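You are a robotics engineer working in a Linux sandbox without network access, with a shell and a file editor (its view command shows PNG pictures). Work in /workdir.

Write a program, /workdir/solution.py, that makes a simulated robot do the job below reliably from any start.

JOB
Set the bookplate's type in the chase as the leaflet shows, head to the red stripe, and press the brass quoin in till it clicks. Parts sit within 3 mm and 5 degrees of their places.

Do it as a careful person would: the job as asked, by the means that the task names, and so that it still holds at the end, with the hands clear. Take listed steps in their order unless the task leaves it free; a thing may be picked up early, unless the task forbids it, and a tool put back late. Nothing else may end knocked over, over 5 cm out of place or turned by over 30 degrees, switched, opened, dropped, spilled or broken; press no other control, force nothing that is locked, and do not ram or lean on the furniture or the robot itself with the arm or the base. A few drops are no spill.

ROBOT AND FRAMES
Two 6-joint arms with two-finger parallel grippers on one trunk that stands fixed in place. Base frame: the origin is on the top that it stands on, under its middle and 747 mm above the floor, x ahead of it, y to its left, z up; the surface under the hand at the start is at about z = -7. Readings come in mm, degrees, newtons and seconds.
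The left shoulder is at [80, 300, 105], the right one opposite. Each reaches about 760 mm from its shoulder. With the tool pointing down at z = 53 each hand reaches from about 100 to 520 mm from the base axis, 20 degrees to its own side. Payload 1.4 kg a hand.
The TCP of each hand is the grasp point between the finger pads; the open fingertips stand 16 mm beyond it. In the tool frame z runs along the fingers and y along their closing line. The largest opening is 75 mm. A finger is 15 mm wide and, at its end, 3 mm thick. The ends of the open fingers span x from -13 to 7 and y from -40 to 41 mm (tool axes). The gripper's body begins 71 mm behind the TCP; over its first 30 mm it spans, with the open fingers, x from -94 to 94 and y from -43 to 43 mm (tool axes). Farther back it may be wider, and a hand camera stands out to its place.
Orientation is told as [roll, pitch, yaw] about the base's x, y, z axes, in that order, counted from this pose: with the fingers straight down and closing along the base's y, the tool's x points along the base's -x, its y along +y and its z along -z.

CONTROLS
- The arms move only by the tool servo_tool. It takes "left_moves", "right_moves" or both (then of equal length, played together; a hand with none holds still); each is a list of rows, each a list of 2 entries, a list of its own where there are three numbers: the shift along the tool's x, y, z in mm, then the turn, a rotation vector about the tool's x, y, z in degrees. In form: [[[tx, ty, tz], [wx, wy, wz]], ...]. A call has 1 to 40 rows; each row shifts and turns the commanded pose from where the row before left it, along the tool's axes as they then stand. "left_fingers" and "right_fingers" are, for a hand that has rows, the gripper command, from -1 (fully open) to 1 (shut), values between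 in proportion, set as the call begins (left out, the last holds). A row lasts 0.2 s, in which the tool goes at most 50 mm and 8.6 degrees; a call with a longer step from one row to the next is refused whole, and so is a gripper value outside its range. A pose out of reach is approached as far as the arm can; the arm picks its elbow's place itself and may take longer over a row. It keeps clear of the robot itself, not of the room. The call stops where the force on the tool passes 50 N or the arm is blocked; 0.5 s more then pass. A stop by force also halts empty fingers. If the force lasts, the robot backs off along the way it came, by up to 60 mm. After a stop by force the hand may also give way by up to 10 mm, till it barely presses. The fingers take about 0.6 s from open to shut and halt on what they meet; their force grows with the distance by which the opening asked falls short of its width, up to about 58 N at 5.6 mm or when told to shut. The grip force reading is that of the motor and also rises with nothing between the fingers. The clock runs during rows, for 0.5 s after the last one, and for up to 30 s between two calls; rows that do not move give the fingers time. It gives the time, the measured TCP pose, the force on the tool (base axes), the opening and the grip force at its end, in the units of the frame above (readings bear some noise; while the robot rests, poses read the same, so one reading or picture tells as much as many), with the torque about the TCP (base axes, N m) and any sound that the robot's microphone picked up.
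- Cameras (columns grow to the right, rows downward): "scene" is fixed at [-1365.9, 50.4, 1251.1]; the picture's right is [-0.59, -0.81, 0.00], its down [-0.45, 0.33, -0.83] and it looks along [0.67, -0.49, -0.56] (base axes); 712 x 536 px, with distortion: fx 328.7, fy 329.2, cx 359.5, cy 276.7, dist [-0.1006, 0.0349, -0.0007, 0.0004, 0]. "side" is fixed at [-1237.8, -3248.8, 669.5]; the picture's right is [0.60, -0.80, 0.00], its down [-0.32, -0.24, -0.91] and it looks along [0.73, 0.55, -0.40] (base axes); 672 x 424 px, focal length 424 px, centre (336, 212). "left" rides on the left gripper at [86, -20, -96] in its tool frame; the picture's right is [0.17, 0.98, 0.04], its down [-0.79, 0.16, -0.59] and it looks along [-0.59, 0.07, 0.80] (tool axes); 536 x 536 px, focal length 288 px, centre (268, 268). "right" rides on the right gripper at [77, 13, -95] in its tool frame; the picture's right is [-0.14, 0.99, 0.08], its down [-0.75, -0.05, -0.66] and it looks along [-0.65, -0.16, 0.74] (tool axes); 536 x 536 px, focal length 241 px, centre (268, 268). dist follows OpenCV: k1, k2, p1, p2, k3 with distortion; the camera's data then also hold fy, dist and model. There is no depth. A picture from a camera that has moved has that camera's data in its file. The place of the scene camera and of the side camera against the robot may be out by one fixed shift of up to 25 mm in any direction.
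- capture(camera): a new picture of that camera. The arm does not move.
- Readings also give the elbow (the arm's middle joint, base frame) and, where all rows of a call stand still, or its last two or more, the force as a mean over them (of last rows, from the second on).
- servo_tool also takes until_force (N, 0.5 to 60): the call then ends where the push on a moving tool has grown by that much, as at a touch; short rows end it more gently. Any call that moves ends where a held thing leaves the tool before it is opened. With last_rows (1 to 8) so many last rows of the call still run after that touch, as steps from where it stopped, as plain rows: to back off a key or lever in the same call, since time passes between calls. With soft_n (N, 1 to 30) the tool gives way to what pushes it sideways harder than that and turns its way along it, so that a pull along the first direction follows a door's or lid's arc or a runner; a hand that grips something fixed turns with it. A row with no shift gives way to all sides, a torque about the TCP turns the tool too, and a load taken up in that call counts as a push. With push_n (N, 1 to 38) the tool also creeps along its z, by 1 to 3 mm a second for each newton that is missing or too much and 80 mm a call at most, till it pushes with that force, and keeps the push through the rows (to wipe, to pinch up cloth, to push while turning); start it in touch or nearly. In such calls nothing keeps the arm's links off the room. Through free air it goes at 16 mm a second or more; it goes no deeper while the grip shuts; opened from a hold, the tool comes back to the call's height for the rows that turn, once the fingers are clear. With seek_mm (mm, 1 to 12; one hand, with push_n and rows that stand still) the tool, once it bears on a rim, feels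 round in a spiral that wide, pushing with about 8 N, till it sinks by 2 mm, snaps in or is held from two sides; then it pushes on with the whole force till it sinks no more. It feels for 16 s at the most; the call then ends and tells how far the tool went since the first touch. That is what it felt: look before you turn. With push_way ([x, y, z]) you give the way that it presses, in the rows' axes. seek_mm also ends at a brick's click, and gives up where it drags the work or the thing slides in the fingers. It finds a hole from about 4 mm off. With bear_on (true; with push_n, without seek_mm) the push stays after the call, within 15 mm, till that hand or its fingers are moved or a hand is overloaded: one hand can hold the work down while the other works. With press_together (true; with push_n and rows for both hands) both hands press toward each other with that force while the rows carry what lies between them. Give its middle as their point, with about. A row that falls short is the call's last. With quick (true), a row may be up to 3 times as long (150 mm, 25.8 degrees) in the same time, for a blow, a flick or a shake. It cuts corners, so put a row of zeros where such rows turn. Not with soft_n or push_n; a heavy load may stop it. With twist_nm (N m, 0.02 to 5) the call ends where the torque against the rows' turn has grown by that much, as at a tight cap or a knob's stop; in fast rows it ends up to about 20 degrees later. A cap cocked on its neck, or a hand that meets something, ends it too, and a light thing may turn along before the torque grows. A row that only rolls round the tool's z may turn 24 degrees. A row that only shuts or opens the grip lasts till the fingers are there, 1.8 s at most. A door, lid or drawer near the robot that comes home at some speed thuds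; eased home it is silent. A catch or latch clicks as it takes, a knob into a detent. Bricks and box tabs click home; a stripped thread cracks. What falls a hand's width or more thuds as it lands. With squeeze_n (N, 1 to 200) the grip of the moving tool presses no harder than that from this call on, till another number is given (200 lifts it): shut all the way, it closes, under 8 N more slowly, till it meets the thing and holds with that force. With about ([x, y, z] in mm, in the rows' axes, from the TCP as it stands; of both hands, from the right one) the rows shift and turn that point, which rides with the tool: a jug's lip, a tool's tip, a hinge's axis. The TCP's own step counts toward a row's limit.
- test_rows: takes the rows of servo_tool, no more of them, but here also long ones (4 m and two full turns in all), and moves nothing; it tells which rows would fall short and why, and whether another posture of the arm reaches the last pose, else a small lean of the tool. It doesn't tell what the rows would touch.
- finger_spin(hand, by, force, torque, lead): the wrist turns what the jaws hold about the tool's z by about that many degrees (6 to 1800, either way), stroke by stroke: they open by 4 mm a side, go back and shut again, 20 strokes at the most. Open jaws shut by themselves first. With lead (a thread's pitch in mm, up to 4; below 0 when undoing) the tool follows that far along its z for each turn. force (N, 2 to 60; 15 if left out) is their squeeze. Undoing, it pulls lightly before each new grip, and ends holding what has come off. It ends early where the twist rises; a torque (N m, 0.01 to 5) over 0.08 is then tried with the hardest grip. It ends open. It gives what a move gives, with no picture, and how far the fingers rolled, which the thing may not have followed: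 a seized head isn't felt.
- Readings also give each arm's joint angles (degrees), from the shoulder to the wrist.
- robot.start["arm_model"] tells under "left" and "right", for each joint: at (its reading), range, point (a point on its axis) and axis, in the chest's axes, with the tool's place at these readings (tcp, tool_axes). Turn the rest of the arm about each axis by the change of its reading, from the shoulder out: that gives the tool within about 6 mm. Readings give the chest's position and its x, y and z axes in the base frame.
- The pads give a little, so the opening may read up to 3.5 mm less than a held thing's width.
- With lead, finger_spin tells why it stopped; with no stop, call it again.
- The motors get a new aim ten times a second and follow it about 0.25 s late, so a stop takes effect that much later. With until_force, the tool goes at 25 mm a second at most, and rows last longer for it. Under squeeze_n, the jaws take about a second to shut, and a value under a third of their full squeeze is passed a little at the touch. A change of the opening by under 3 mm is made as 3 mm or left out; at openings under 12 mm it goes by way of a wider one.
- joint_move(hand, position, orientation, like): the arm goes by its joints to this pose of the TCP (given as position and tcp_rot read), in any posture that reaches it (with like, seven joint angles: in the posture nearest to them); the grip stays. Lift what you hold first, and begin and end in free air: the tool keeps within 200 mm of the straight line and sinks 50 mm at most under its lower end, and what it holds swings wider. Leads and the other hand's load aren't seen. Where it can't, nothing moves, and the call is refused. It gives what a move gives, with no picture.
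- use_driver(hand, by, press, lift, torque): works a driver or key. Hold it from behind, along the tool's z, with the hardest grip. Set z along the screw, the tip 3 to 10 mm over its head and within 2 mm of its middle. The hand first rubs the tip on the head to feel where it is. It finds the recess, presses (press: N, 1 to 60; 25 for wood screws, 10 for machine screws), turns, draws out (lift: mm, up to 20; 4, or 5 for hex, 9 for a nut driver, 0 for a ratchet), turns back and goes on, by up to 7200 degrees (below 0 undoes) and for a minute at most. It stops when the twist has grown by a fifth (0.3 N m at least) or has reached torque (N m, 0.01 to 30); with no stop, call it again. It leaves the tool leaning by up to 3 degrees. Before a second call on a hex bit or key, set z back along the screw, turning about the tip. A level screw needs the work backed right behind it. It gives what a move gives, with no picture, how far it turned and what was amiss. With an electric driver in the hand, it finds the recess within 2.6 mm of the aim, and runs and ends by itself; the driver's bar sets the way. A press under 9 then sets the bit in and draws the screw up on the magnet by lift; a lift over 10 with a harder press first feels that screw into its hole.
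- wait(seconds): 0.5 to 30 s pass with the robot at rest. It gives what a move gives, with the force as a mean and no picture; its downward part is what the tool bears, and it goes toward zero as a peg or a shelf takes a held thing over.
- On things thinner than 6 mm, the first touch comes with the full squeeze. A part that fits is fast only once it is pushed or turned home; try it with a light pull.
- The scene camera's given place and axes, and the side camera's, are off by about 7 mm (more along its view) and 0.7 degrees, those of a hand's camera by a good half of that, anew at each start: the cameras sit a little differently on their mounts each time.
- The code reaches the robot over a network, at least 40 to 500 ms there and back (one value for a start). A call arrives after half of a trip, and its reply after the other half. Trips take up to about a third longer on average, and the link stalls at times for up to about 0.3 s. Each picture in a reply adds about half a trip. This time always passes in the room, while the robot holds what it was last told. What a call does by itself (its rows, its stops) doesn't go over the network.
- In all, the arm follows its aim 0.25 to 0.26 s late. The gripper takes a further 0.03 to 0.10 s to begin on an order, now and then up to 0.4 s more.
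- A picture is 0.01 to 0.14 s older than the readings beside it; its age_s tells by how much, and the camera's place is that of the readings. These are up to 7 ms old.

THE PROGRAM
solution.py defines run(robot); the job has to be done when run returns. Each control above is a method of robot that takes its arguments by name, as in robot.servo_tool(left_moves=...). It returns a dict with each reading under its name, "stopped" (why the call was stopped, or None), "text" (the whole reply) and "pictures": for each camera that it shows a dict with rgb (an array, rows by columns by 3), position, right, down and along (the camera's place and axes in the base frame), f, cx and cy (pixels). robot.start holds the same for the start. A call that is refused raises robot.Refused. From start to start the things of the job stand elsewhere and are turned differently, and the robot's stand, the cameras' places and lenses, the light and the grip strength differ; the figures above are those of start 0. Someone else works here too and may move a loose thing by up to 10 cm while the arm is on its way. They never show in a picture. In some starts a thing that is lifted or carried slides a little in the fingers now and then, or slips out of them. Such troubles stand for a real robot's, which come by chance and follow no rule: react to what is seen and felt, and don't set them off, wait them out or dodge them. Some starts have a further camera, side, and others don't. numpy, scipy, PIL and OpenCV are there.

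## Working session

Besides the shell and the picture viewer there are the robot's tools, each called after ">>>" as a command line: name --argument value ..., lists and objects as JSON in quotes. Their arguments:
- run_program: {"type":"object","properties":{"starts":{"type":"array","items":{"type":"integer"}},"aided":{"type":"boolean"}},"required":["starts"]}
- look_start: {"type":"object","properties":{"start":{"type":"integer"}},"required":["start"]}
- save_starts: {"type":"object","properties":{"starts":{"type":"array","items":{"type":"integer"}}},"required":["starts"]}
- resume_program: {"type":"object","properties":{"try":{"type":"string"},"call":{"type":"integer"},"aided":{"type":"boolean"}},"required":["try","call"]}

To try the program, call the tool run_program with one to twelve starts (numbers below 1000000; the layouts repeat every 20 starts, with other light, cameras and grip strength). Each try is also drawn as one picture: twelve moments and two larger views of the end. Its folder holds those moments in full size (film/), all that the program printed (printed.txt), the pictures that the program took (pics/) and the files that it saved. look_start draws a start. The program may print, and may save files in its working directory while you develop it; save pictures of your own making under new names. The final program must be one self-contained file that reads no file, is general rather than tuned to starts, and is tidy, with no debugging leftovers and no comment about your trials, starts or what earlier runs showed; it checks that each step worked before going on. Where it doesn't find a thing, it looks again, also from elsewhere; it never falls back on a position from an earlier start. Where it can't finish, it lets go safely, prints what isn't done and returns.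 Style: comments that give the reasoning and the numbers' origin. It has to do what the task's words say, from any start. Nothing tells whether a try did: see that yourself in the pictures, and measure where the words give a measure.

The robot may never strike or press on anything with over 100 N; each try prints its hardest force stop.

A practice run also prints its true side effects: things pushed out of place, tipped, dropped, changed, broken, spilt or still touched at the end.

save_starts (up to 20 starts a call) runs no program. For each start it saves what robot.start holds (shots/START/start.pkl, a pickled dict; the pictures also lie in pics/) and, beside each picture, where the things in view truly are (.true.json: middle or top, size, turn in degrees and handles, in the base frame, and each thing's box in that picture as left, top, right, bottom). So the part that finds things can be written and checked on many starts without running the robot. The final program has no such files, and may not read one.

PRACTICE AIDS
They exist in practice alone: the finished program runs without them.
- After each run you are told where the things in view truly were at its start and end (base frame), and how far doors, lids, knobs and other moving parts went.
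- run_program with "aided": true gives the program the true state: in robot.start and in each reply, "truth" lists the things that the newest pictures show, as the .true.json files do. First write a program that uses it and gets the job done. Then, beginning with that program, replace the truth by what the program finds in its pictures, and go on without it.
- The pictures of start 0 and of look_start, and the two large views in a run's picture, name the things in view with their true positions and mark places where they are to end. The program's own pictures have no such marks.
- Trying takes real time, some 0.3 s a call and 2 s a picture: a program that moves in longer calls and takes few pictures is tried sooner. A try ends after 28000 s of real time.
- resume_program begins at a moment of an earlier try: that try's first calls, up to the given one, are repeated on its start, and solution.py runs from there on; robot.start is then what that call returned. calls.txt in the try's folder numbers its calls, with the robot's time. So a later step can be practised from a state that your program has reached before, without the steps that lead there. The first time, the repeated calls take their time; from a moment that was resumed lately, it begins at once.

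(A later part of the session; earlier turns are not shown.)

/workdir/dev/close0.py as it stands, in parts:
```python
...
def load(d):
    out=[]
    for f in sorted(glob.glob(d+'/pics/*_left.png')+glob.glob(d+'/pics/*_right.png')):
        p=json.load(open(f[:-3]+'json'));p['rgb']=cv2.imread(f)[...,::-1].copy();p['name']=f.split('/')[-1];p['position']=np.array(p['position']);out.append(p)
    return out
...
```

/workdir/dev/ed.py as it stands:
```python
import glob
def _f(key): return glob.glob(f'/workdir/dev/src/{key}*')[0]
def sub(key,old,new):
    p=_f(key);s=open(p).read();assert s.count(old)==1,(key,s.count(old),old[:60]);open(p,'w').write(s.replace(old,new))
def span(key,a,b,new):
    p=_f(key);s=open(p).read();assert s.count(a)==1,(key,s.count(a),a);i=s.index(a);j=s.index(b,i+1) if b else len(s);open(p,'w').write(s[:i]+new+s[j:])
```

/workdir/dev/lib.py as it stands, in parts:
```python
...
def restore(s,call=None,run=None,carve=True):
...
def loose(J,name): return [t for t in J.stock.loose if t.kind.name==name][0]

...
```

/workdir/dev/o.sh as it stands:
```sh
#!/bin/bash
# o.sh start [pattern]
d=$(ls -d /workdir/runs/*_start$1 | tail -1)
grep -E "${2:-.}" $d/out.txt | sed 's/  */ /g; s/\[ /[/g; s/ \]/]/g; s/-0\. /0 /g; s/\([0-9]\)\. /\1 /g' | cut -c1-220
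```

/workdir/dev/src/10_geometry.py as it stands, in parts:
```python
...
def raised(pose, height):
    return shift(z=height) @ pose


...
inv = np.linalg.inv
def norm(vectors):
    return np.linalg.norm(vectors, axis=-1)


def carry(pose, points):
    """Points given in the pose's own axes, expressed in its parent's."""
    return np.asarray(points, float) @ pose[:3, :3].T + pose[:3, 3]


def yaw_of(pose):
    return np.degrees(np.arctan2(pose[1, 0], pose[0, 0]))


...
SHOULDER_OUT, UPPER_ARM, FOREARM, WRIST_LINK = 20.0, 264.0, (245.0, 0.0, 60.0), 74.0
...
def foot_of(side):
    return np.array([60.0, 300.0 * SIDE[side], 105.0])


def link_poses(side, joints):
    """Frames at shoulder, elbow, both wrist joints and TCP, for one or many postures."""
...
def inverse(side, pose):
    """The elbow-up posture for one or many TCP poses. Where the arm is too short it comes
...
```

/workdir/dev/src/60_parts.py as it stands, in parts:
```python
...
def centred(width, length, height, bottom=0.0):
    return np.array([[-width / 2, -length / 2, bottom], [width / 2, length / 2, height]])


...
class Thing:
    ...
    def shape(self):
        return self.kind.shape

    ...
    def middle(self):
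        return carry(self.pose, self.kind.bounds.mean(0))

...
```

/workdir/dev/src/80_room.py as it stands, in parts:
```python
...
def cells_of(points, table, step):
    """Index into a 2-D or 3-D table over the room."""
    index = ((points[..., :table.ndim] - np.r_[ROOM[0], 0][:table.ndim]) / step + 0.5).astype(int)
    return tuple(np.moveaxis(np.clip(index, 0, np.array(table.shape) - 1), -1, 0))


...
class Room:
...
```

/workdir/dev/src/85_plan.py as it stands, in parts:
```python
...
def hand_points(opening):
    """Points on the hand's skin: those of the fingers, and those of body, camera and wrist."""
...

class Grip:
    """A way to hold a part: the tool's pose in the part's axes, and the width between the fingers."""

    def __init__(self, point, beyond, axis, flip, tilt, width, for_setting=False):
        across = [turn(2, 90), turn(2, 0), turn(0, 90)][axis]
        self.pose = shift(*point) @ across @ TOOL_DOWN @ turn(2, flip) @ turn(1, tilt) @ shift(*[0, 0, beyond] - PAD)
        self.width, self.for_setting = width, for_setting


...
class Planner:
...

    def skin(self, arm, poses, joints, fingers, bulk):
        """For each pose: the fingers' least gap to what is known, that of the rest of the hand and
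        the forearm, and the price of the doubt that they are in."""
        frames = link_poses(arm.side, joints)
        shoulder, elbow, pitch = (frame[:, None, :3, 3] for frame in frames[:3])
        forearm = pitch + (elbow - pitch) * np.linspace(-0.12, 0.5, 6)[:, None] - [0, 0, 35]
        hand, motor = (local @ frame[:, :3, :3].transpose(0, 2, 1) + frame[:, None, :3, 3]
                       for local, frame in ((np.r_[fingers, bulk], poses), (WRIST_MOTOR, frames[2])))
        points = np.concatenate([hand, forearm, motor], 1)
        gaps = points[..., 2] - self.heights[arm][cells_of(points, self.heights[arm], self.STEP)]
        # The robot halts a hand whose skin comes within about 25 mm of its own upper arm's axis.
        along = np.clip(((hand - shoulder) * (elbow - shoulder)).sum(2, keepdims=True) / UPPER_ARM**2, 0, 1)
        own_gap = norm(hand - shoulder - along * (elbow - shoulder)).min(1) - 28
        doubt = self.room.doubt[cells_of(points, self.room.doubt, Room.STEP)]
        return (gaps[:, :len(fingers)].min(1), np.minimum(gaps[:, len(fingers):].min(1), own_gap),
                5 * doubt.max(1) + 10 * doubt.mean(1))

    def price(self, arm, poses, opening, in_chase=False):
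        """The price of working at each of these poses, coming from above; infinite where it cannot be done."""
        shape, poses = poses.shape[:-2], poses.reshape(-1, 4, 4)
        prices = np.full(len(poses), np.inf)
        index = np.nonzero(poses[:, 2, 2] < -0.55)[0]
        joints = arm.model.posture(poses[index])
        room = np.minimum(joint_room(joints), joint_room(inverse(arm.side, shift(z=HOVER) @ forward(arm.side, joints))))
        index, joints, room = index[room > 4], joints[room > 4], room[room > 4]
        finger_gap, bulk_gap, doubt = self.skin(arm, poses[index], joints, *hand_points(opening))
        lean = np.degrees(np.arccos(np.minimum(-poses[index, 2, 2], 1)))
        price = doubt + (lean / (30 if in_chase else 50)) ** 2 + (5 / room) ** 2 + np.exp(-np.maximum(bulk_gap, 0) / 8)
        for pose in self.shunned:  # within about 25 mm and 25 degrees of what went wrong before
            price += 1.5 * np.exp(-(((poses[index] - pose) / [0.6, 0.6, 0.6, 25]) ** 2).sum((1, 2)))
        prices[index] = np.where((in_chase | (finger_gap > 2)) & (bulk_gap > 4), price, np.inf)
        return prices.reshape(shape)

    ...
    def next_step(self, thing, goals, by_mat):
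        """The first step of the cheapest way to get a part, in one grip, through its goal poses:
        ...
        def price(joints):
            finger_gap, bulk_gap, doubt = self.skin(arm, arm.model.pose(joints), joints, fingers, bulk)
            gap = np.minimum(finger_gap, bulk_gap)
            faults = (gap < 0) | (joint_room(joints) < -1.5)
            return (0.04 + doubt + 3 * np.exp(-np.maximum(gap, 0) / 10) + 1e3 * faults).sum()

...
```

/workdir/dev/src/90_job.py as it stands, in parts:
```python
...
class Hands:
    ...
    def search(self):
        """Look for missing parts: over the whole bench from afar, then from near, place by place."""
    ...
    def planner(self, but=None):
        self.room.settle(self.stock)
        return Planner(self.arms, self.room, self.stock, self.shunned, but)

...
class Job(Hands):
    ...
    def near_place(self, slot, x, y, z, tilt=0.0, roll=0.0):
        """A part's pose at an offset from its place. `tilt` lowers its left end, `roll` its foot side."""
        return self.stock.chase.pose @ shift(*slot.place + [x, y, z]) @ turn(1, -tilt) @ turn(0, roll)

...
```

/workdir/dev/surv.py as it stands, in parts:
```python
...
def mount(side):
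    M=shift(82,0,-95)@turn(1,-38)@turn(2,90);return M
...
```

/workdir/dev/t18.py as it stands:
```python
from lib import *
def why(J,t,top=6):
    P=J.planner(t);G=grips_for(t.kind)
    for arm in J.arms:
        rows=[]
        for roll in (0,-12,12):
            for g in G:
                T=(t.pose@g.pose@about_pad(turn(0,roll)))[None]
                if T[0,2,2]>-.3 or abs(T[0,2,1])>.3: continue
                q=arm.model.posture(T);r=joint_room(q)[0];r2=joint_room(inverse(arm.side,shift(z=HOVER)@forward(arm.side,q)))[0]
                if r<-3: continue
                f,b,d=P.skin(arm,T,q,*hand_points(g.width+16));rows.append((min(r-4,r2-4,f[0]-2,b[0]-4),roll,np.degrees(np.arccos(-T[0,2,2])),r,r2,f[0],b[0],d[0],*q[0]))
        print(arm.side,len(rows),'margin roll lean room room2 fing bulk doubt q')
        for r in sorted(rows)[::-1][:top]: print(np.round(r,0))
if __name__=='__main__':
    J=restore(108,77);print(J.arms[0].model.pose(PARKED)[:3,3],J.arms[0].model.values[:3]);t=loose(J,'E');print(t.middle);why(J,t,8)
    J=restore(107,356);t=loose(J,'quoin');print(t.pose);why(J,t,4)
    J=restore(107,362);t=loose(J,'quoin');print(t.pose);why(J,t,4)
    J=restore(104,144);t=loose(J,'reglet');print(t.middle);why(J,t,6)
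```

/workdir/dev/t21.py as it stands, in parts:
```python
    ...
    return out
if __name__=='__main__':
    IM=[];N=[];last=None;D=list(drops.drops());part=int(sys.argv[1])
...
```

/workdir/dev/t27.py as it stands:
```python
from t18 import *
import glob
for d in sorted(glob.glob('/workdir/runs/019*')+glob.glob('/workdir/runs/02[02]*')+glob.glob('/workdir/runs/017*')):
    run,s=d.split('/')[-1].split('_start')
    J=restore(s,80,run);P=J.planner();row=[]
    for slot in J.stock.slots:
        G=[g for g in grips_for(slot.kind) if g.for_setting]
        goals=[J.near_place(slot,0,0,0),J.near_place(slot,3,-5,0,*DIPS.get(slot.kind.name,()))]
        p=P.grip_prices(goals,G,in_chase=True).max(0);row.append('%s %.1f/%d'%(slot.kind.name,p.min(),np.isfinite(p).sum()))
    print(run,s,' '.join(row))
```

```bash
cd /workdir/dev; cat > t33.py <<'EOF'
from lib import *
import re
D=pickle.load(open('/workdir/runs/027_start0/self.pkl','rb'));zs=np.arange(100,-5,-4)
print(collections.Counter(re.sub(r'[-\d.]+,? ?','',t)[:150] for _,_,t in D).most_common(8))
X=[];B=[]
for T,o,t in D:
    m=re.search(r'short: row ([\d, ]+)',t);rows=[int(x) for x in re.findall(r'\d+',m[1])] if m else []
    if rows and rows[0]<=8: continue
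    k=rows[0]-8 if rows else len(zs)
    for i in range(0,min(k+1,len(zs))): X.append((raised(T,zs[i]),o,i==k))
    if rows: B.append((raised(T,zs[k]+2),o,t))
print(len(X),len(B))
if __name__=='__main__':
  for P,o,t in B[:40]:
    q=inverse('left',P);print(o,q.round(),'z',P[2,3],'foot in tool',carry(inv(P),[[60,300,0],[60,300,105]]).round().ravel(),re.search(r'meet ([^;]+)',t)[1])
EOF
python3 t33.py | cut -c1-700 | sed 's/  */ /g'
```

```text
[('every row is in reach', 324), ("left hand would fall short: row (row : the arm would meet the robot's body; short by mm and degrees; no clear posture reaches the last pose from here;", 183), ("left hand would fall short: row (row : the arm would meet the robot's body; short by mm and degrees; no clear posture reaches the last pose from here)", 65), ("left hand would fall short: row (row : the arm would meet the robot's body; short by mm and degrees; another posture of the arm reaches the last pose)", 28)]
10946 188
25 [-35. -53. 144. 69. 24. 37.] z 82.0 foot in tool [133. 30. 23. 81. 41. -68.] the robot's body
25 [-119. -27. 152. 56. -7. -97.] z 6.0 foot in tool [ -40. -135. 10. -53. -135. -94.] the robot's body
25 [114. -36. 141. 76. -0. 104.] z 70.0 foot in tool [-71. 103. 74. -71. 107. -31.] the robot's body
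25 [-61. -49. 148. 63. -16. 30.] z 70.0 foot in tool [ 68. 125. 16. 54. 85. -81.] the robot's body
25 [110. -35. 151. 52. 11. 66.] z 22.0 foot in tool [ 52. 137. -5. 26. 127. -106.] the robot's body
25 [ 52. -10. 133. 65. 28. 1.] z 70.0 foot in tool [ 127. -109. 41. 141. -60. -50.] the robot's body
25 [ -6. -25. 150. 54. -18. 11.] z 22.0 foot in tool [ 92. 83. 0. 96. 50. -100.] the robot's body
25 [ 67. -20. 152. 46. 13. -57.] z 6.0 foot in tool [ 18. -155. -16. 34. -138. -119.] the robot's body
25 [-107. -16. 125. 64. 21. 87.] z 90.0 foot in tool [ 52. 233. 51. 13. 222. -46.] the robot's body
25 [ 97. -7. 138. 54. 26. -11.] z 38.0 foot in tool [ 126. -120. 10. 144. -77. -84.] the robot's body
25 [ 95. -39. 162. 40. -20. 72.] z 18.0 foot in tool [ -35. 160. -56. -12. 120. -151.] the robot's body
25 [106. -23. 136. 76. 8. 64.] z 70.0 foot in tool [ 41. 92. 87. 35. 112. -16.] the robot's body
25 [ 25. -26. 136. 55. 3. -2.] z 74.0 foot in tool [188. -19. 24. 161. -12. -77.] the robot's body
25 [ 62. -3. 132. 66. 26. 9.] z 54.0 foot in tool [130. -79. 47. 149. -30. -44.] the robot's body
25 [-88. -30. 155. 40. 17. 54.] z -2.0 foot in tool [ 91. 124. -44. 51. 120. -142.] the robot's body
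25 [ 74. -24. 152. 58. -30. -111.] z 6.0 foot in tool [ -1. -143. -7. -54. -134. -97.] the robot's body
25 [ 42. -27. 151. 60. -10. -83.] z 6.0 foot in tool [ 3. -112. 17. -14. -122. -86.] the robot's body
25 [ 93. -57. 149. 61. -9. 29.] z 70.0 foot in tool [ 94. 108. 5. 61. 72. -88.] the robot's body
25 [-33. -3. 144. 71. -33. 38.] z 66.0 foot in tool [-68. 133. 19. 5. 129. -56.] the robot's body
25 [ -1. -50. 158. 53. -32. -60.] z 26.0 foot in tool [ 96. -91. -42. 34. -88. -127.] the robot's body
25 [ 30. -33. 140. 57. -16. 1.] z 74.0 foot in tool [163. 57. 16. 135. 29. -81.] the robot's body
25 [-19. -45. 162. 44. 36. -29.] z 38.0 foot in tool [ 52. -137. -68. 51. -69. -148.] the robot's body
25 [-68. -33. 153. 56. 18. 40.] z 14.0 foot in tool [ 96. 46. -1. 69. 66. -101.] the robot's body
25 [-91. -27. 137. 69. -10. 14.] z 74.0 foot in tool [ 92. 77. 66. 97. 59. -37.] the robot's body
25 [ 73. -3. 128. 78. 8. 7.] z 74.0 foot in tool [ 70. -24. 106. 110. -6. 11.] the robot's body
25 [106. -25. 144. 67. 1. 105.] z 38.0 foot in tool [-70. 118. 53. -75. 128. -51.] the robot's body
25 [-83. -15. 136. 63. -37. -38.] z 66.0 foot in tool [178. -3. 12. 144. -56. -72.] the robot's body
25 [-45. -41. 142. 81. -18. 72.] z 98.0 foot in tool [-90. 107. 67. -58. 100. -33.] the robot's body
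25 [-87. -20. 141. 56. -38. -6.] z 70.0 foot in tool [151. 102. -12. 140. 38. -95.] the robot's body
25 [-47. -39. 139. 51. -10. -1.] z 98.0 foot in tool [208. 24. -8. 156. 10. -99.] the robot's body
25 [-85. 3. 121. 63. -2. -27.] z 46.0 foot in tool [ 168. -100. 71. 178. -109. -33.] the robot's body
25 [-35. -21. 136. 59. 17. -12.] z 70.0 foot in tool [ 146. -103. 32. 140. -71. -67.] the robot's body
25 [-16. -64. 144. 74. -22. -86.] z 98.0 foot in tool [ 44. -145. 28. 5. -103. -60.] the robot's body
25 [109. -33. 150. 55. 11. 54.] z 26.0 foot in tool [ 80. 109. 6. 54. 108. -96.] the robot's body
25 [129. -53. 151. 59. 10. 54.] z 54.0 foot in tool [ 78. 119. 0. 41. 96. -95.] the robot's body
25 [ 80. -29. 137. 71. 8. -21.] z 82.0 foot in tool [ 85. -87. 73. 88. -72. -31.] the robot's body
25 [-122. -35. 145. 57. 9. 20.] z 50.0 foot in tool [136. 34. 17. 109. 41. -84.] the robot's body
25 [ 11. -10. 133. 75. 7. -12.] z 70.0 foot in tool [ 60. -55. 93. 95. -51. -6.] the robot's body
25 [127. -47. 140. 78. -17. -75.] z 90.0 foot in tool [ 59. -103. 66. 25. -95. -33.] the robot's body
25 [119. -18. 149. 62. -25. 106.] z 34.0 foot in tool [-152. 75. 11. -118. 111. -82.] the robot's body
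```

```bash
cd /workdir/dev; cat > t34.py <<'EOF'
from t33 import *
from scipy.optimize import minimize
P=np.array([x[0] for x in X]);O=np.array([x[1] for x in X]);Y=np.array([x[2] for x in X]);Q=inverse('left',P);F=link_poses('left',Q)
keepi=Y|np.r_[Y[1:],0].astype(bool)|(np.arange(len(Y))%4==0)|(P[:,2,3]<-3)
P,O,Y,Q=P[keepi],O[keepi],Y[keepi],Q[keepi];F=link_poses('left',Q)
def seg(H,a,b):
    al=np.clip(((H-a)*(b-a)).sum(-1,keepdims=True)/((b-a)**2).sum(-1,keepdims=True),0,1);return norm(H-a-al*(b-a))
sh,el=F[0][:,None,:3,3],F[1][:,None,:3,3]
def W(loc,T=P): return loc@T[:,:3,:3].transpose(0,2,1)+T[:,None,:3,3]
# greedy: which (tool point, body) distance thresholds explain most failures with no false alarm
loc=np.array(list(itertools.product(range(-110,121,10),range(-60,61,10),range(-170,21,10))),float)
bodies={'arm':(sh,el),'sh':(sh,sh+[0,0,.1]),'col':(np.array([60,300,0.]),np.array([60,300,105.])),'col60':(np.array([60,300,0.]),np.array([60,300,60.])),'mast':(np.array([0,0,0.]),np.array([0,0,900.])),'beam':(np.array([60,200,10.]),np.array([60,400,10.])),'beam0':(np.array([0,-400,10.]),np.array([0,400,10.]))}
Ds={}
for k,(a,b) in bodies.items(): Ds[k]=np.concatenate([np.float32(seg(W(l),a,b)) for l in np.array_split(loc,20)],1)
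def box(H): H=H-[60,300,0];return norm(H-np.clip(H,*FOOT_PLATE))
Ds['plate']=np.concatenate([np.float32(box(W(l))) for l in np.array_split(loc,20)],1)
left=Y.copy()
for it in range(12):
    best=(0,)
    for k,d in Ds.items():
        thr=d[~Y].min(0)+3;n=(d[left]<thr).sum(0);i=n.argmax()
        if n[i]>best[0]: best=(n[i],k,i,thr[i])
    n,k,i,thr=best;left&=~(Ds[k][:,i]<thr);print(n,k,loc[i],thr.round(),left.sum())
EOF
python3 t34.py | tail -12
```

```text
18 plate [110.   0.  20.] 3.0 170
12 arm [  90.  -10. -100.] 43.0 158
10 plate [-50.  60.  20.] 3.0 148
9 col [ 100.  -20. -100.] 67.0 139
8 plate [80. 60.  0.] 3.0 131
7 arm [-30.   0. -70.] 94.0 124
7 plate [ 20. -60.  20.] 3.0 117
6 arm [  80.  -20. -110.] 55.0 111
6 col [ 20. -50. -70.] 60.0 105
6 plate [  0. -60. -10.] 3.0 99
5 col [ 30. -60.   0.] 40.0 94
5 col60 [-90. -60. -30.] 69.0 89
```

```bash
cd /workdir/dev; cat > t35.py <<'EOF'
from t33 import *
P=np.array([x[0] for x in X]);O=np.array([x[1] for x in X]);Y=np.array([x[2] for x in X]);Q=inverse('left',P);F=link_poses('left',Q)
def seg(H,a,b):
    al=np.clip(((H-a)*(b-a)).sum(-1,keepdims=True)/((b-a)**2).sum(-1,keepdims=True),0,1);return norm(H-a-al*(b-a))
sh,el=F[0][:,None,:3,3],F[1][:,None,:3,3]
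L={o:np.concatenate(hand_points(o)) for o in (25,55)};loc=np.array([L[o] for o in O]);H=loc@P[:,:3,:3].transpose(0,2,1)+P[:,None,:3,3]
nf=len(hand_points(25)[0]);cam=(loc[0,:,0]>40)
col=seg(H,np.array([60,300,0.]),np.array([60,300,105.]));arm=seg(H,sh,el);G=H-[60,300,0];pl=norm(G-np.clip(G,*FOOT_PLATE));ma=norm(H[...,:2])
S={'fing':np.arange(H.shape[1])<nf,'cam':cam};S['body']=~S['fing']&~cam
if __name__=='__main__':
  for i in np.nonzero(Y)[0][:60]:
    print(O[i],Q[i,0].round(),'low',H[i,:,2].min().round(),'col',*[int(col[i,m].min()) for m in S.values()],'arm',*[int(arm[i,m].min()) for m in S.values()],'plate',*[int(pl[i,m].min()) for m in S.values()],'mast',int(ma[i].min()),'tip',(P[i,:3,3]-[60,300,0]).round())
EOF
python3 t35.py | tail -60| sed 's/  */ /g;s/\.0//g;s/\. / /g'
```

```text
25 -35 low 61 col 82 14 71 arm 67 5 60 plate 76 74 103 mast 211 tip [108 -25 80.]
25 -119 low -13 col 106 138 89 arm 108 125 69 plate 2 65 34 mast 101 tip [ -47 -133 4.]
25 114 low 51 col 86 148 72 arm 66 135 55 plate 30 133 101 mast 335 tip [-10 127 68.]
25 -61 low 47 col 86 44 60 arm 71 37 41 plate 25 97 80 mast 161 tip [ -7 -124 68.]
25 110 low 1 col 110 90 82 arm 108 78 63 plate 11 56 44 mast 383 tip [-42 139 20.]
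25 52 low 46 col 136 51 134 arm 119 25 114 plate 44 107 80 mast 340 tip [ 23 156 68.]
25 -6 low -0 col 95 17 87 arm 99 9 67 plate 46 67 59 mast 217 tip [ 99 -71 20.]
25 67 low -15 col 123 98 96 arm 128 85 79 plate 17 65 26 mast 380 tip [-13 156 4.]
25 -107 low 69 col 193 189 177 arm 173 170 157 plate 110 143 127 mast 43 tip [ -47 -222 88.]
25 97 low 14 col 145 52 136 arm 136 33 118 plate 43 80 54 mast 342 tip [-99 138 36.]
25 95 low -6 col 130 103 88 arm 136 94 72 plate 15 83 18 mast 376 tip [ 85 150 16.]
25 106 low 49 col 89 99 87 arm 69 82 68 plate 29 125 103 mast 381 tip [-16 112 68.]
25 25 low 54 col 159 55 151 arm 139 37 132 plate 106 101 127 mast 307 tip [154 85 72.]
25 62 low 30 col 137 58 140 arm 123 35 122 plate 31 94 65 mast 351 tip [ 2 150 52.]
25 -88 low -22 col 125 81 92 arm 134 65 76 plate 15 20 19 mast 120 tip [ 21 -159 -4.]
25 74 low -15 col 111 128 87 arm 110 124 69 plate 5 33 21 mast 375 tip [ 84 116 4.]
25 42 low -14 col 87 102 75 arm 94 92 58 plate 10 57 37 mast 349 tip [74 86 4.]
25 93 low 46 col 87 33 58 arm 71 24 41 plate 24 74 78 mast 282 tip [ 41 118 68.]
25 -33 low 47 col 101 102 83 arm 92 73 68 plate 29 135 45 mast 136 tip [ 1 -135 64.]
25 -1 low 6 col 98 49 55 arm 101 37 37 plate 49 5 49 mast 245 tip [124 -57 24.]
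25 30 low 51 col 136 30 127 arm 117 15 107 plate 105 88 110 mast 278 tip [153 35 72.]
25 -19 low 14 col 115 37 64 arm 119 33 52 plate 64 50 50 mast 267 tip [139 74 36.]
25 -68 low -8 col 81 22 63 arm 86 22 45 plate 0 42 33 mast 181 tip [ 61 -85 12.]
25 -91 low 53 col 95 49 93 arm 75 11 73 plate 31 128 96 mast 89 tip [ -41 -108 72.]
25 73 low 52 col 92 93 125 arm 85 26 105 plate 30 140 91 mast 346 tip [ 14 106 72.]
25 106 low 18 col 103 155 84 arm 89 141 65 plate 14 106 71 mast 361 tip [ -1 142 36.]
25 -83 low 41 col 144 42 134 arm 127 22 116 plate 53 57 85 mast 56 tip [ -60 -154 64.]
25 -45 low 78 col 74 132 64 arm 58 116 47 plate 55 166 105 mast 115 tip [ -10 -120 96.]
25 -87 low 45 col 143 34 130 arm 129 17 110 plate 56 75 69 mast 70 tip [ -92 -142 68.]
25 -47 low 76 col 162 52 146 arm 143 34 129 plate 94 89 128 mast 186 tip [ 104 -153 96.]
25 -85 low 26 col 186 110 183 arm 168 84 162 plate 78 117 110 mast 25 tip [ 31 -200 44.]
25 -35 low 48 col 143 48 133 arm 124 30 113 plate 109 107 112 mast 254 tip [162 -43 68.]
25 -16 low 74 col 79 80 57 arm 59 68 41 plate 76 99 102 mast 219 tip [107 -54 96.]
25 109 low 7 col 100 68 76 arm 95 53 56 plate 0 61 52 mast 372 tip [-41 126 24.]
25 129 low 31 col 93 57 58 arm 80 44 41 plate 33 61 68 mast 334 tip [-77 107 52.]
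25 80 low 62 col 91 60 89 arm 71 28 70 plate 39 136 105 mast 298 tip [-21 114 80.]
25 -122 low 29 col 111 2 100 arm 96 7 82 plate 13 78 78 mast 107 tip [ -59 -118 48.]
25 11 low 50 col 83 77 99 arm 73 10 80 plate 47 142 112 mast 315 tip [90 47 68.]
25 127 low 69 col 68 78 61 arm 48 68 45 plate 47 121 111 mast 251 tip [-54 87 88.]
25 119 low 11 col 117 181 65 arm 112 168 51 plate 30 130 38 mast 361 tip [ 34 163 32.]
25 63 low 53 col 73 81 94 arm 63 12 75 plate 30 138 95 mast 317 tip [34 84 72.]
25 -53 low -14 col 92 125 71 arm 95 116 53 plate 13 45 28 mast 116 tip [ 88 -89 4.]
25 -107 low 36 col 147 55 140 arm 129 35 120 plate 50 106 81 mast 63 tip [ -97 -137 56.]
25 112 low 34 col 117 39 117 arm 99 19 98 plate 13 105 81 mast 308 tip [-58 113 52.]
25 -132 low -7 col 165 81 88 arm 170 74 70 plate 49 10 19 mast 77 tip [ -55 -200 16.]
25 -33 low 57 col 117 54 120 arm 97 17 100 plate 47 123 115 mast 220 tip [ 82 -98 76.]
25 -54 low 68 col 67 77 57 arm 52 65 45 plate 46 135 109 mast 178 tip [ 12 -103 88.]
25 -88 low -2 col 134 181 90 arm 131 166 71 plate 32 106 39 mast 69 tip [ -40 -178 16.]
25 -48 low 22 col 91 54 68 arm 89 32 49 plate 62 95 59 mast 202 tip [129 11 44.]
25 -51 low -24 col 105 133 70 arm 118 120 54 plate 6 50 16 mast 105 tip [ 78 -128 -4.]
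25 -80 low -4 col 143 93 169 arm 150 60 153 plate 34 86 69 mast 45 tip [ 6 -156 16.]
25 -131 low 47 col 81 69 75 arm 61 54 57 plate 29 105 102 mast 115 tip [-48 -97 68.]
25 -17 low 70 col 100 75 104 arm 81 21 85 plate 54 139 112 mast 222 tip [ 69 -93 92.]
25 -42 low -19 col 149 49 135 arm 146 42 116 plate 100 0 88 mast 196 tip [162 -45 4.]
25 68 low 67 col 116 54 105 arm 97 24 86 plate 51 126 98 mast 312 tip [-31 143 88.]
25 -71 low 33 col 94 116 71 arm 78 104 51 plate 16 102 74 mast 112 tip [ 11 -133 52.]
25 -45 low 20 col 105 90 79 arm 99 78 63 plate 16 104 50 mast 132 tip [ 6 -140 40.]
25 19 low 61 col 118 57 120 arm 98 25 100 plate 69 133 125 mast 295 tip [108 75 80.]
25 -104 low -12 col 184 60 158 arm 178 47 138 plate 74 19 71 mast 44 tip [ -17 -203 8.]
25 -112 low 52 col 82 86 62 arm 67 77 48 plate 30 129 85 mast 131 tip [ 36 -112 72.]
```

```bash
cd /workdir/dev; cat > t36.py <<'EOF'
from t35 import *
from scipy.optimize import minimize
k=Y|np.r_[Y[1:],0].astype(bool)|(P[:,2,3]<-3);G=G[k];Yk=Y[k]
C=np.array([[86,-20,-96.]])@P[k,:3,:3].transpose(0,2,1)+P[k,None,:3,3];ca=seg(C,sh[k],el[k])[:,0];cc=seg(C,np.array([60,300,0.]),np.array([60,300,105.]))[:,0]
ab,cb,m=arm[k][:,~cam].min(1),col[k][:,~cam].min(1),ma[k][:,~cam].min(1);mc=norm(C[:,0,:2])
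def terms(p):
    lo,hi=np.array([-p[0],-p[1],-50]),np.array([p[0],p[1],p[2]]);d=norm(G-np.clip(G,lo,hi));g=C[:,0]-[60,300,0]
    return np.array([d[:,S['fing']].min(1)-p[3],d[:,S['body']].min(1)-p[4],norm(g-np.clip(g,lo,hi))-p[5],ab-p[6],cb-p[7],ca-p[8],cc-p[9],m-p[10],mc-p[11]])
def cost(p):
    t=terms(p).min(0);return np.log1p(np.maximum(np.where(Yk,t,-t)+1,0)**2/4).sum()
p=minimize(cost,[35,100,22,28,28,45,45,60,48,70,50,60],method='Powell',options=dict(maxfev=2500)).x;print(p)
t=terms(p);print(np.bincount(t.argmin(0)[Yk]));t=t.min(0);print(np.sort(t[Yk])[-30:].round(),np.sort(t[~Yk])[:30].round())
EOF
python3 t36.py | tail -5
```

```text
[('every row is in reach', 324), ("left hand would fall short: row (row : the arm would meet the robot's body; short by mm and degrees; no clear posture reaches the last pose from here;", 183), ("left hand would fall short: row (row : the arm would meet the robot's body; short by mm and degrees; no clear posture reaches the last pose from here)", 65), ("left hand would fall short: row (row : the arm would meet the robot's body; short by mm and degrees; another posture of the arm reaches the last pose)", 28)]
10946 188
[14.07 90.89 35.36 26.34 21.94 35.85 46.91 46.97 41.3  78.2  43.76 54.89]
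[50 15  6 45  0  9 51 10  2]
[ 4.  5.  5.  5.  5.  5.  6.  6.  6.  6.  7.  7.  7.  7.  7.  9.  9. 10. 11. 11. 11. 11. 12. 13. 13. 14. 14. 19. 20. 20.] [-32. -22. -19. -19. -17. -13. -12. -12. -12. -11. -11. -11. -10.  -9.  -9.  -9.  -8.  -8.  -7.  -7.  -6.  -6.  -6.  -6.  -6.  -6.  -5.  -5.  -5.  -5.]
```

```bash
cd /workdir/dev; cat > e1.py <<'EOF'
from ed import *
span('85','    def skin(self','    def price(self, arm','''    def skin(self, arm, poses, joints, fingers, bulk):
        """For each pose: the fingers' least gap to what is known, that of the rest of the hand and
        the forearm, and the price of the doubt that they are in."""
        frames, hand = link_poses(arm.side, joints), np.r_[fingers, bulk]
        elbow, pitch = (frame[:, None, :3, 3] for frame in frames[1:3])
        forearm = pitch + (elbow - pitch) * np.linspace(-0.12, 0.5, 6)[:, None] - [0, 0, 35]
        points = np.concatenate([carry_each(poses, hand), forearm, carry_each(frames[2], WRIST_MOTOR)], 1)
        gaps = points[..., 2] - self.heights[arm][cells_of(points, self.heights[arm], self.STEP)]
        doubt, own = self.room.doubt[cells_of(points, self.room.doubt, Room.STEP)], own_gap(arm, frames, hand)
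        return (gaps[:, :len(fingers)].min(1), np.minimum(gaps[:, len(fingers):].min(1), own + 20),
                5 * doubt.max(1) + 10 * doubt.mean(1) + np.interp(own, [-4, 12], [3, 0]))

''')
sub('85','''class Grip:
''','''def own_gap(arm, frames, points):
    """For each posture: how far the hand is from where the robot halts it for meeting its own upper arm,
    column or foot. The margins are fitted to the answers of test_rows, and good to about 10 mm."""
    foot = foot_of(arm.side) * [1, 1, 0]
    shoulder, elbow = (frame[:, None, :3, 3] - foot for frame in frames[:2])
    hand = carry_each(frames[-1], np.r_[points[points[:, 0] < 40], [arm.mount[:3, 3]]]) - foot  # the camera last
    along = np.clip(((hand - shoulder) * (elbow - shoulder)).sum(2, keepdims=True) / UPPER_ARM**2, 0, 1)
    return np.min([norm(hand - shoulder - along * (elbow - shoulder)).min(1) - 47,
                   norm(hand - np.clip(hand, *centred(28, 182, 35))).min(1) - 26,
                   norm(hand - np.clip(hand, 0, [0, 0, 105]))[:, -1] - 78], axis=0)


class Grip:
''')
sub('10','''def yaw_of(pose):''','''def carry_each(poses, points):
    return points @ poses[:, :3, :3].transpose(0, 2, 1) + poses[:, None, :3, 3]


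def yaw_of(pose):''')
EOF
python3 e1.py; sed -i "s#sorted(glob.glob('/workdir/runs/019\*')+glob.glob('/workdir/runs/02\[02\]\*')+glob.glob('/workdir/runs/017\*'))#sorted(glob.glob('/workdir/runs/019*')+glob.glob('/workdir/runs/02[024]*'))#" t27.py; time python3 t27.py | sed 's/star/*/g;s/reglet/rg/;s/quoin/q/'
```

```text
019 101 * 0.1/10 X 0.1/10 E 0.1/11 * 0.0/10 rg 0.1/10 S 0.1/11 I 0.1/10 R 0.1/10 B 0.1/11 I 0.0/10 L 0.0/10 bar 0.8/10 q 0.4/8
019 105 * 0.8/5 X 0.2/7 E 0.1/8 * 0.1/11 rg 0.2/6 S 1.0/4 I 0.5/5 R 0.2/5 B 0.2/9 I 0.1/10 L 0.1/11 bar 0.4/4 q 0.8/3
019 106 * 0.1/14 X 0.1/12 E 0.1/9 * 0.1/7 rg 0.1/11 S 0.1/13 I 0.1/13 R 0.1/12 B 0.1/9 I 0.1/7 L 0.1/6 bar 0.2/5 q 0.1/4
019 115 * 0.4/9 X 0.5/11 E 0.4/11 * 0.7/13 rg 0.3/10 S 0.1/9 I 0.1/10 R 0.2/11 B 0.3/12 I 0.5/13 L 0.4/13 bar 0.3/10 q 0.3/6
019 116 * 0.9/15 X 0.5/16 E 0.2/16 * 0.2/15 rg 0.2/15 S 0.4/15 I 0.3/16 R 0.2/15 B 0.1/16 I 0.1/15 L 0.1/14 bar 0.3/14 q 0.2/10
019 117 * 1.5/9 X 1.6/9 E 1.5/8 * 0.9/6 rg 0.5/8 S 0.2/12 I 0.2/12 R 0.2/10 B 0.3/9 I 0.5/7 L 0.5/7 bar 0.3/9 q 0.3/6
020 100 * 0.1/12 X 0.1/13 E 0.2/15 * 0.2/15 rg 0.1/13 S 0.1/13 I 0.1/14 R 0.2/14 B 0.2/15 I 0.2/14 L 0.2/15 bar 0.3/13 q 0.2/9
020 102 * 1.1/5 X 0.7/7 E 0.5/8 * 0.3/12 rg 0.4/7 S 1.1/5 I 0.5/6 R 0.4/7 B 0.2/10 I 0.2/11 L 0.1/12 bar 0.6/6 q 0.5/3
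020 104 * 0.2/7 X 0.3/6 E 0.3/7 * 0.3/6 rg 0.5/6 S 0.1/8 I 0.2/7 R 0.2/8 B 0.4/8 I 0.5/7 L 0.4/7 bar 0.3/8 q 0.3/5
020 107 * 0.4/7 X 0.6/10 E 0.6/10 * 0.5/11 rg 0.2/9 S 0.1/8 I 0.1/9 R 0.1/9 B 0.1/11 I 0.1/12 L 0.1/12 bar 0.4/9 q 0.3/5
020 108 * 0.1/8 X 0.2/6 E 0.4/5 * 1.0/4 rg 0.3/5 S 0.1/5 I 0.2/5 R 0.4/5 B 0.6/5 I 1.1/4 L 1.3/4 bar 0.6/5 q 0.4/4
020 117 * 1.5/9 X 1.5/9 E 1.3/8 * 0.9/5 rg 0.7/8 S 0.3/12 I 0.3/12 R 0.3/10 B 0.3/8 I 0.5/7 L 0.5/7 bar 0.3/9 q 0.3/6
022 102 * 0.8/5 X 0.4/7 E 0.3/8 * 0.2/12 rg 0.2/7 S 0.8/5 I 0.4/6 R 0.3/7 B 0.2/10 I 0.2/11 L 0.2/12 bar 0.5/6 q 0.5/3
022 108 * 0.1/8 X 0.2/6 E 0.4/5 * 1.0/4 rg 0.4/5 S 0.1/5 I 0.3/5 R 0.4/5 B 0.6/5 I 1.1/4 L 1.3/4 bar 0.6/5 q 0.5/4
022 109 * 0.9/7 X 1.5/8 E 1.5/5 * 1.6/4 rg 0.7/7 S 0.2/10 I 0.2/9 R 0.2/9 B 0.2/7 I 0.3/5 L 0.4/5 bar 0.3/8 q 0.3/4
022 110 * 0.1/8 X 0.2/8 E 0.2/10 * 0.2/10 rg 0.2/8 S 0.1/9 I 0.1/9 R 0.1/8 B 0.1/10 I 0.1/10 L 0.1/12 bar 0.2/9 q 0.1/6
022 111 * 0.1/14 X 0.1/12 E 0.1/9 * 0.1/7 rg 0.1/11 S 0.1/13 I 0.1/13 R 0.1/11 B 0.1/10 I 0.3/7 L 0.4/5 bar 0.2/5 q 0.1/4
022 113 * 0.8/4 X 0.4/5 E 0.3/8 * 0.2/10 rg 0.4/5 S 1.1/4 I 0.7/4 R 0.4/6 B 0.3/6 I 0.2/9 L 0.2/11 bar 0.4/4 q 0.6/2
022 114 * 0.7/4 X 0.3/5 E 0.1/6 * 0.1/7 rg 0.3/5 S 1.1/4 I 0.7/6 R 0.4/6 B 0.2/6 I 0.1/8 L 0.1/8 bar 0.6/5 q 0.4/3
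022 117 * 1.6/9 X 1.6/9 E 1.4/7 * 1.2/5 rg 0.8/8 S 0.3/12 I 0.4/12 R 0.4/10 B 0.3/8 I 0.3/7 L 0.3/7 bar 0.3/9 q 0.3/6
022 118 * 0.8/6 X 0.7/10 E 0.4/11 * 0.4/14 rg 0.5/8 S 0.8/6 I 0.4/7 R 0.2/8 B 0.2/12 I 0.2/13 L 0.1/13 bar 0.2/7 q 0.4/4
022 119 * 0.2/7 X 0.2/7 E 0.2/9 * 0.1/10 rg 0.1/7 S 0.2/8 I 0.1/9 R 0.1/8 B 0.1/8 I 0.1/10 L 0.1/10 bar 0.6/8 q 0.3/5
024 102 * 0.9/5 X 0.5/7 E 0.3/9 * 0.2/12 rg 0.3/7 S 0.9/5 I 0.4/6 R 0.3/7 B 0.2/9 I 0.2/11 L 0.2/12 bar 0.5/6 q 0.6/3
024 113 * 0.8/4 X 0.4/5 E 0.3/8 * 0.2/10 rg 0.4/5 S 1.1/4 I 0.7/4 R 0.4/6 B 0.3/6 I 0.2/9 L 0.2/11 bar 0.5/4 q 0.6/2
024 114 * 0.7/4 X 0.3/5 E 0.1/6 * 0.1/7 rg 0.3/5 S 1.1/4 I 0.7/6 R 0.4/6 B 0.2/6 I 0.1/8 L 0.1/8 bar 0.6/5 q 0.4/3
024 120 * 0.2/13 X 0.1/14 E 0.1/15 * 0.1/15 rg 0.1/13 S 0.1/13 I 0.1/13 R 0.1/14 B 0.1/15 I 0.1/15 L 0.1/15 bar 0.2/13 q 0.2/9
024 121 * 0.1/11 X 0.1/10 E 0.2/11 * 0.1/10 rg 0.1/10 S 0.1/11 I 0.1/10 R 0.1/11 B 0.2/11 I 0.1/10 L 0.2/10 bar 0.7/10 q 0.4/8
024 122 * 0.8/5 X 0.4/7 E 0.1/9 * 0.1/12 rg 0.3/7 S 0.8/5 I 0.4/6 R 0.4/7 B 0.2/10 I 0.1/11 L 0.1/12 bar 0.6/6 q 0.4/3
024 123 * 0.1/10 X 0.1/10 E 0.1/10 * 0.2/10 rg 0.1/10 S 0.0/10 I 0.1/11 R 0.1/11 B 0.1/10 I 0.1/11 L 0.1/10 bar 0.2/10 q 0.1/7
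024 124 * 0.2/7 X 0.3/6 E 0.4/7 * 0.3/6 rg 0.5/6 S 0.1/8 I 0.2/7 R 0.2/8 B 0.3/8 I 0.3/7 L 0.3/7 bar 0.3/8 q 0.4/5
024 125 * 0.4/5 X 0.2/7 E 0.1/8 * 0.1/12 rg 0.1/6 S 0.7/4 I 0.4/5 R 0.3/5 B 0.1/9 I 0.1/10 L 0.1/10 bar 0.4/4 q 0.3/3
024 126 * 0.1/15 X 0.1/12 E 0.1/10 * 0.1/7 rg 0.1/11 S 0.1/13 I 0.1/13 R 0.1/11 B 0.1/10 I 0.1/8 L 0.1/6 bar 0.2/5 q 0.1/4
024 127 * 0.4/7 X 0.7/9 E 0.6/10 * 0.3/11 rg 0.3/9 S 0.1/8 I 0.1/9 R 0.1/9 B 0.1/11 I 0.1/12 L 0.1/12 bar 0.2/9 q 0.1/5
024 128 * 0.1/8 X 0.3/6 E 0.6/5 * 1.1/4 rg 0.5/5 S 0.1/5 I 0.1/5 R 0.3/5 B 0.5/5 I 0.8/4 L 1.3/4 bar 0.5/5 q 0.6/4
real	2m25.138s
user	2m25.063s
sys	0m4.406s
```

```bash
cd /workdir/dev; cat > t37.py <<'EOF'
from lib import *
import glob,lib
D=sorted(glob.glob('/workdir/runs/019*')+glob.glob('/workdir/runs/02[024]*'))
for d in D[int(sys.argv[1])::2]:
    run,s=d.split('/')[-1].split('_start')
    J=restore(s,80,run);row=[]
    for slot in J.stock.slots:
        T=[t for t in J.stock.loose if t.kind is slot.kind]
        if slot.thing or not T: continue
        t=T[0];goals=[J.near_place(slot,0,0,0),J.near_place(slot,3,-5,0,*DIPS.get(slot.kind.name,()))];out=[];lib.say=lambda *a:out.append(a)
        try:
            st=J.planner(but=t).next_step(t,goals,False)
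            if st.price>1.5 or not st.opening: row.append('%s(%d,%d) %.1f%s'%(t.kind.name,*t.middle[:2],st.price,'' if st.opening else ' shove'))
        except NoWay: row.append('%s(%d,%d) NOWAY'%(t.kind.name,*t.middle[:2]))
        J.stock.loose.remove(t)
    print(run,s,'; '.join(row),flush=True)
EOF
(OMP_NUM_THREADS=1 python3 t37.py 0 > /tmp/a0 & OMP_NUM_THREADS=1 python3 t37.py 1 > /tmp/a1; wait); sort /tmp/a0 /tmp/a1
```

```text
019 101 star(17,454) 5.9; I(136,244) 2.0
019 105 quoin(622,-134) 6.0 shove
019 106 reglet(336,-378) 2.1; L(11,133) 2.0; quoin(424,-390) 3.1
019 115 reglet(164,-191) 3.3; I(502,-420) 4.2
019 116 X(17,437) 2.0; star(248,576) 1.9; reglet(486,-141) 2.5; S(63,-146) 1.9; R(221,275) 2.0; B(181,377) 1.5
019 117 S(456,188) 1.6; L(152,316) 2.3; bar(267,-324) 2.0
020 100 bar(527,-207) 4.5; quoin(459,-36) 2.6
020 102 L(536,215) 1.7
020 104 reglet(38,-78) 3.6; S(470,40) 1.6; B(454,-45) 1.6; bar(260,-426) 2.1
020 107 R(470,-410) 1.6
020 108 E(126,232) 3.7; star(371,-384) 1.9
020 117 S(457,188) 1.7; L(153,316) 2.2; bar(267,-324) 2.0
022 102 L(537,215) 1.9
022 108 E(126,232) 3.3; star(370,-384) 2.2; reglet(237,-393) 1.5
022 109 R(520,150) 2.4
022 110 R(458,72) 1.7
022 111 E(101,-168) 3.9; star(458,-160) 2.2; bar(457,-291) 1.8
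022 113 
022 114 
022 117 S(456,188) 1.6; L(152,316) 2.2; bar(267,-324) 1.9
022 118 X(191,437) 4.0; E(184,283) 1.8
022 119 
024 102 L(536,216) 1.9
024 113 I(581,-224) 1.6
024 114 reglet(414,-292) 2.0
024 120 bar(527,-208) 2.7; quoin(459,-36) 2.0
024 121 star(16,453) 2.8; I(135,243) 1.9
024 122 L(537,215) 1.9
024 123 I(425,-115) 1.5; bar(375,-96) 1.9
024 124 reglet(38,-78) 3.6; S(470,40) 1.8; B(454,-45) 1.8; bar(261,-426) 2.2
024 125 I(319,-255) 1.8; quoin(622,-134) 6.4 shove
024 126 reglet(336,-378) 1.7; quoin(424,-390) 1.8
024 127 
024 128 E(126,232) 3.6; star(371,-384) 2.3; reglet(238,-393) 2.0; L(131,-193) 1.5
```

```bash
cd /workdir; dev/o.sh 124 | awk '$1>=136 && $1<=175'; dev/o.sh 126 | awk '($1>=170 && $1<=200) || ($1>=360 && $1<=400)'; dev/o.sh 128 | awk '$1>=105 && $1<=150'
```

```text
136 266 chase False [-0.5 0.6 -0.7 0 0.1 0.] 0.72
136 266 at [-0.9 -8.2 -0.1 -0.2 0.3 -0.2] lag [-1.8 0.3 -2.2]
140 272 chase True [0.7 -0.7 0.8 -0.2 0.1 -0.1] 0.72
140 272 forme star -0.7 -6.4 0 (0.0) X -1.7 -7.4 0 (0.7) E -1.6 -8.0 0 (0.8) star -1.1 -8.1 -0 (0.8)
140 272 plan reglet right 5.31 take 3.59 [170 100.] 4 -12 16.0
143 286 route 2014.48 0.36
145 290 plan reglet right 4.22 take 2.68 [130 -100.] 4 -12 16.0
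145 290 route 4014.84 0.73
145 290 Trouble no free way was found for the right arm ['advance', 'bring_on', 'go', 'travel', 'route']
153 318 gone []
153 318 forme star -0.7 -6.4 0 (0.0) X -1.7 -7.4 0 (0.0) E -1.6 -8.0 0 (0.0) star -1.1 -8.1 -0 (0.0)
153 318 stock 1.04 P:0.79 I:0.79 bar:0.77 quoin:0.80[0 1 -0.] S:0.72 missing [] lumps 6
153 318 plan reglet right 5.18 take 2.19 [320 210.] 0 0 16.0
156 333 route 2013.89 0.44
159 340 plan reglet right 5.19 take 2.2 [320 210.] 0 0 16.0
162 353 see reglet True [0.1 0 0 0 0 0.] 0.72
167 359 took reglet 0.81 [0.5 -0.3 0 -0.2 -0.3 0.] -0.79
168 361 put 0.89 (np.int64(2), np.int64(0))
170 368 slip [0.6 0.3 -2.7 1.2 0.6 0.1] 0.78 0.89 5.78 8.4
175 377 plan reglet left 0.71 take 0.19 goal 0 0 16.0
172 292 slip [1.7 0.2 4.4 -0.4 -2.8 0.1] 0.53 0.69 6.25 7.5
172 292 at [4.3 -6.1 24.6 0.3 -6.6 0.3] lag [0.9 -0.1 0.6]
176 295 slip [0.6 0.2 4.4 -0.3 -3 0.2] 0.69 0.82 3.72 7.5
176 295 at [2.8 -7.3 24.3 -0.3 -6.9 -0.] lag [1.2 0.6 0.2]
182 300 at [3.8 -7.8 20.6 0 -4.2 0.1] lag [0.5 1.2 0.2]
186 305 at [2.1 -7.7 14.9 0.4 -1.6 0.4] lag [-3 -0.4 -5.8]
190 309 at [1.5 -7.6 14.8 0.7 -1.2 0.3] lag [-1.4 3 -12.4]
190 309 Trouble the reglet did not go down ['advance', 'set_in']
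191 311 put -1.27 (np.int64(0), np.int64(25))
196 320 short 10.61 0.41 [62.99 4.83 127.91 52.42 5.84 -33.26] [63.16 3.68 126.48 55.01 6 -33.06] []
196 320 Trouble the right arm fell short: None ['recover', 'back_off', 'put_aside', 'put_down', 'let_go', 'fingers', 'follow']
361 587 slip [3.4 0 -1.9 -0.1 -4 0.1] 0.6 0.68 1.35 30.8
361 587 at [-0.7 -8.5 -0.3 0.5 -0.6 -0.2] lag [-0.1 -1.5 -2.5]
365 593 forme S -1.1 -7.8 0 (0.9) I -1.1 -9.8 0 (0.7) R -1.0 -9.2 -0 (0.8) B -1.1 -7.4 -0 (0.7) I -0.8 -8.5 -0 (0.8)
365 593 plan L left 2.04 take 0.65 [190 100.] 0 0 16.0
366 597 route 19.97 0.35
368 604 see L True [0.3 -0.3 0 0 0 0.3] 0.82
368 604 strangers [array([-50.9 , 61.86, 15.]), array([-62.9 , 151.86, 15.])]
368 604 plan L left 2.12 take 0.73 [190 100.] 0 0 16.0
370 606 see L True [0 0 0 0 0 -0.4] 0.81
376 612 took L 0.72 [-0.9 -0.7 0.4 0 -0.3 0.4] -0.76
377 614 put 0.11 (np.int64(0), np.int64(0))
377 614 route 1007.07 0.32
377 614 Trouble no free way was found for the left arm ['advance', 'bring_on', 'put_down', 'go', 'travel', 'route']
378 615 put -1.42 (np.int64(0), np.int64(86))
392 652 gone []
392 652 forme star -0.9 -0.2 -0 (0.0) X -0.8 -0.2 0 (0.0) E -0.4 -0.1 0 (0.0) star 0.1 0.1 0 (0.0) reglet -0.0 -0.2 -0 (0.0) S -1.1 -7.8 0 (0.0) I -1.1 -9.8 0 (0.0) R -1.0 -9.2 -0 (0.0) B -1.1 -7.4 -0 (0.0) I -0.8 -8.5 -
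392 652 stock 0.92 quoin:0.73[0 1 -0.] missing [] lumps 7
392 652 plan L left 1.39 take 0.05 [190 100.] 0 0 16.0
395 664 see L True [1 0.4 0 0 0 0.6] 0.88
105 250 at [-0.5 -7.8 0.1 0.3 -0.6 0.4] lag [-1.3 0 -2.6]
109 257 forme star -0.7 -7.2 -0 (0.8) X -0.6 -7.6 -0 (0.7)
109 257 plan E left 3.59 take 2.02 [290 30.] 4 -12 16.0
111 262 route 5023.42 2.17
111 262 plan E left 3.59 take 2.02 [290 30.] 4 -12 16.0
114 275 see E True [0.1 -0.2 0 0 0 0.] 0.68
115 277 short 21.76 0.21 [-30.33 -17.52 140.74 71.69 0.56 45.91] [-30.85 -18.87 136.49 77.35 0.51 46.4] []
115 277 Trouble the left arm fell short: None ['advance', 'bring_on', 'take', 'steer', 'move', 'follow']
119 289 route 5023.45 2.18
119 289 gone []
119 289 forme star -0.7 -7.2 -0 (0.0) X -0.6 -7.6 -0 (0.0)
119 289 stock 0.94 E:0.78 quoin:0.66[0 1 -0.] missing [] lumps 1
119 289 plan E left 5.1 take 3.53 [290 30.] 4 -12 16.0
121 292 route 5023.42 2.17
121 292 plan E left 5.1 take 3.53 [290 30.] 4 -12 16.0
124 304 see E True [0 0.1 0 0 0 -0.] 0.71
125 306 short 25.4 1.34 [-31.28 -17.72 140.76 71.67 0.73 46.18] [-30.4 -18.46 135.38 77.91 0.65 46.46] []
125 306 Trouble the left arm fell short: None ['advance', 'bring_on', 'take', 'steer', 'move', 'follow']
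129 318 route 5023.35 2.15
129 318 gone []
129 318 forme star -0.7 -7.2 -0 (0.0) X -0.6 -7.6 -0 (0.0)
129 318 stock 0.94 E:0.78 quoin:0.66[0 1 -0.] missing [] lumps 1
129 318 shove E inf 4.21
129 318 plan E left 6.16 take 4.21 [350 90.] 4 -12 16.0
131 322 route 5023.42 2.17
131 322 shove E inf 4.21
131 322 plan E left 6.16 take 4.21 [350 90.] 4 -12 16.0
134 333 see E True [0.1 -0.1 0 0 0 0.5] 0.66
140 342 took E 0.53 [-4.1 -1.4 1.4 0.4 -0.6 -0.1] -0.74
142 345 roll 12.0 -> 8.0
142 345 put 0.49 (np.int64(0), np.int64(0))
144 354 slip [2.7 0.2 -1.5 -0.4 1 -1.4] 0.17 0.39 7.0 31.5
149 364 plan E right 0.51 take 0.16 goal 0 0 16.0
```

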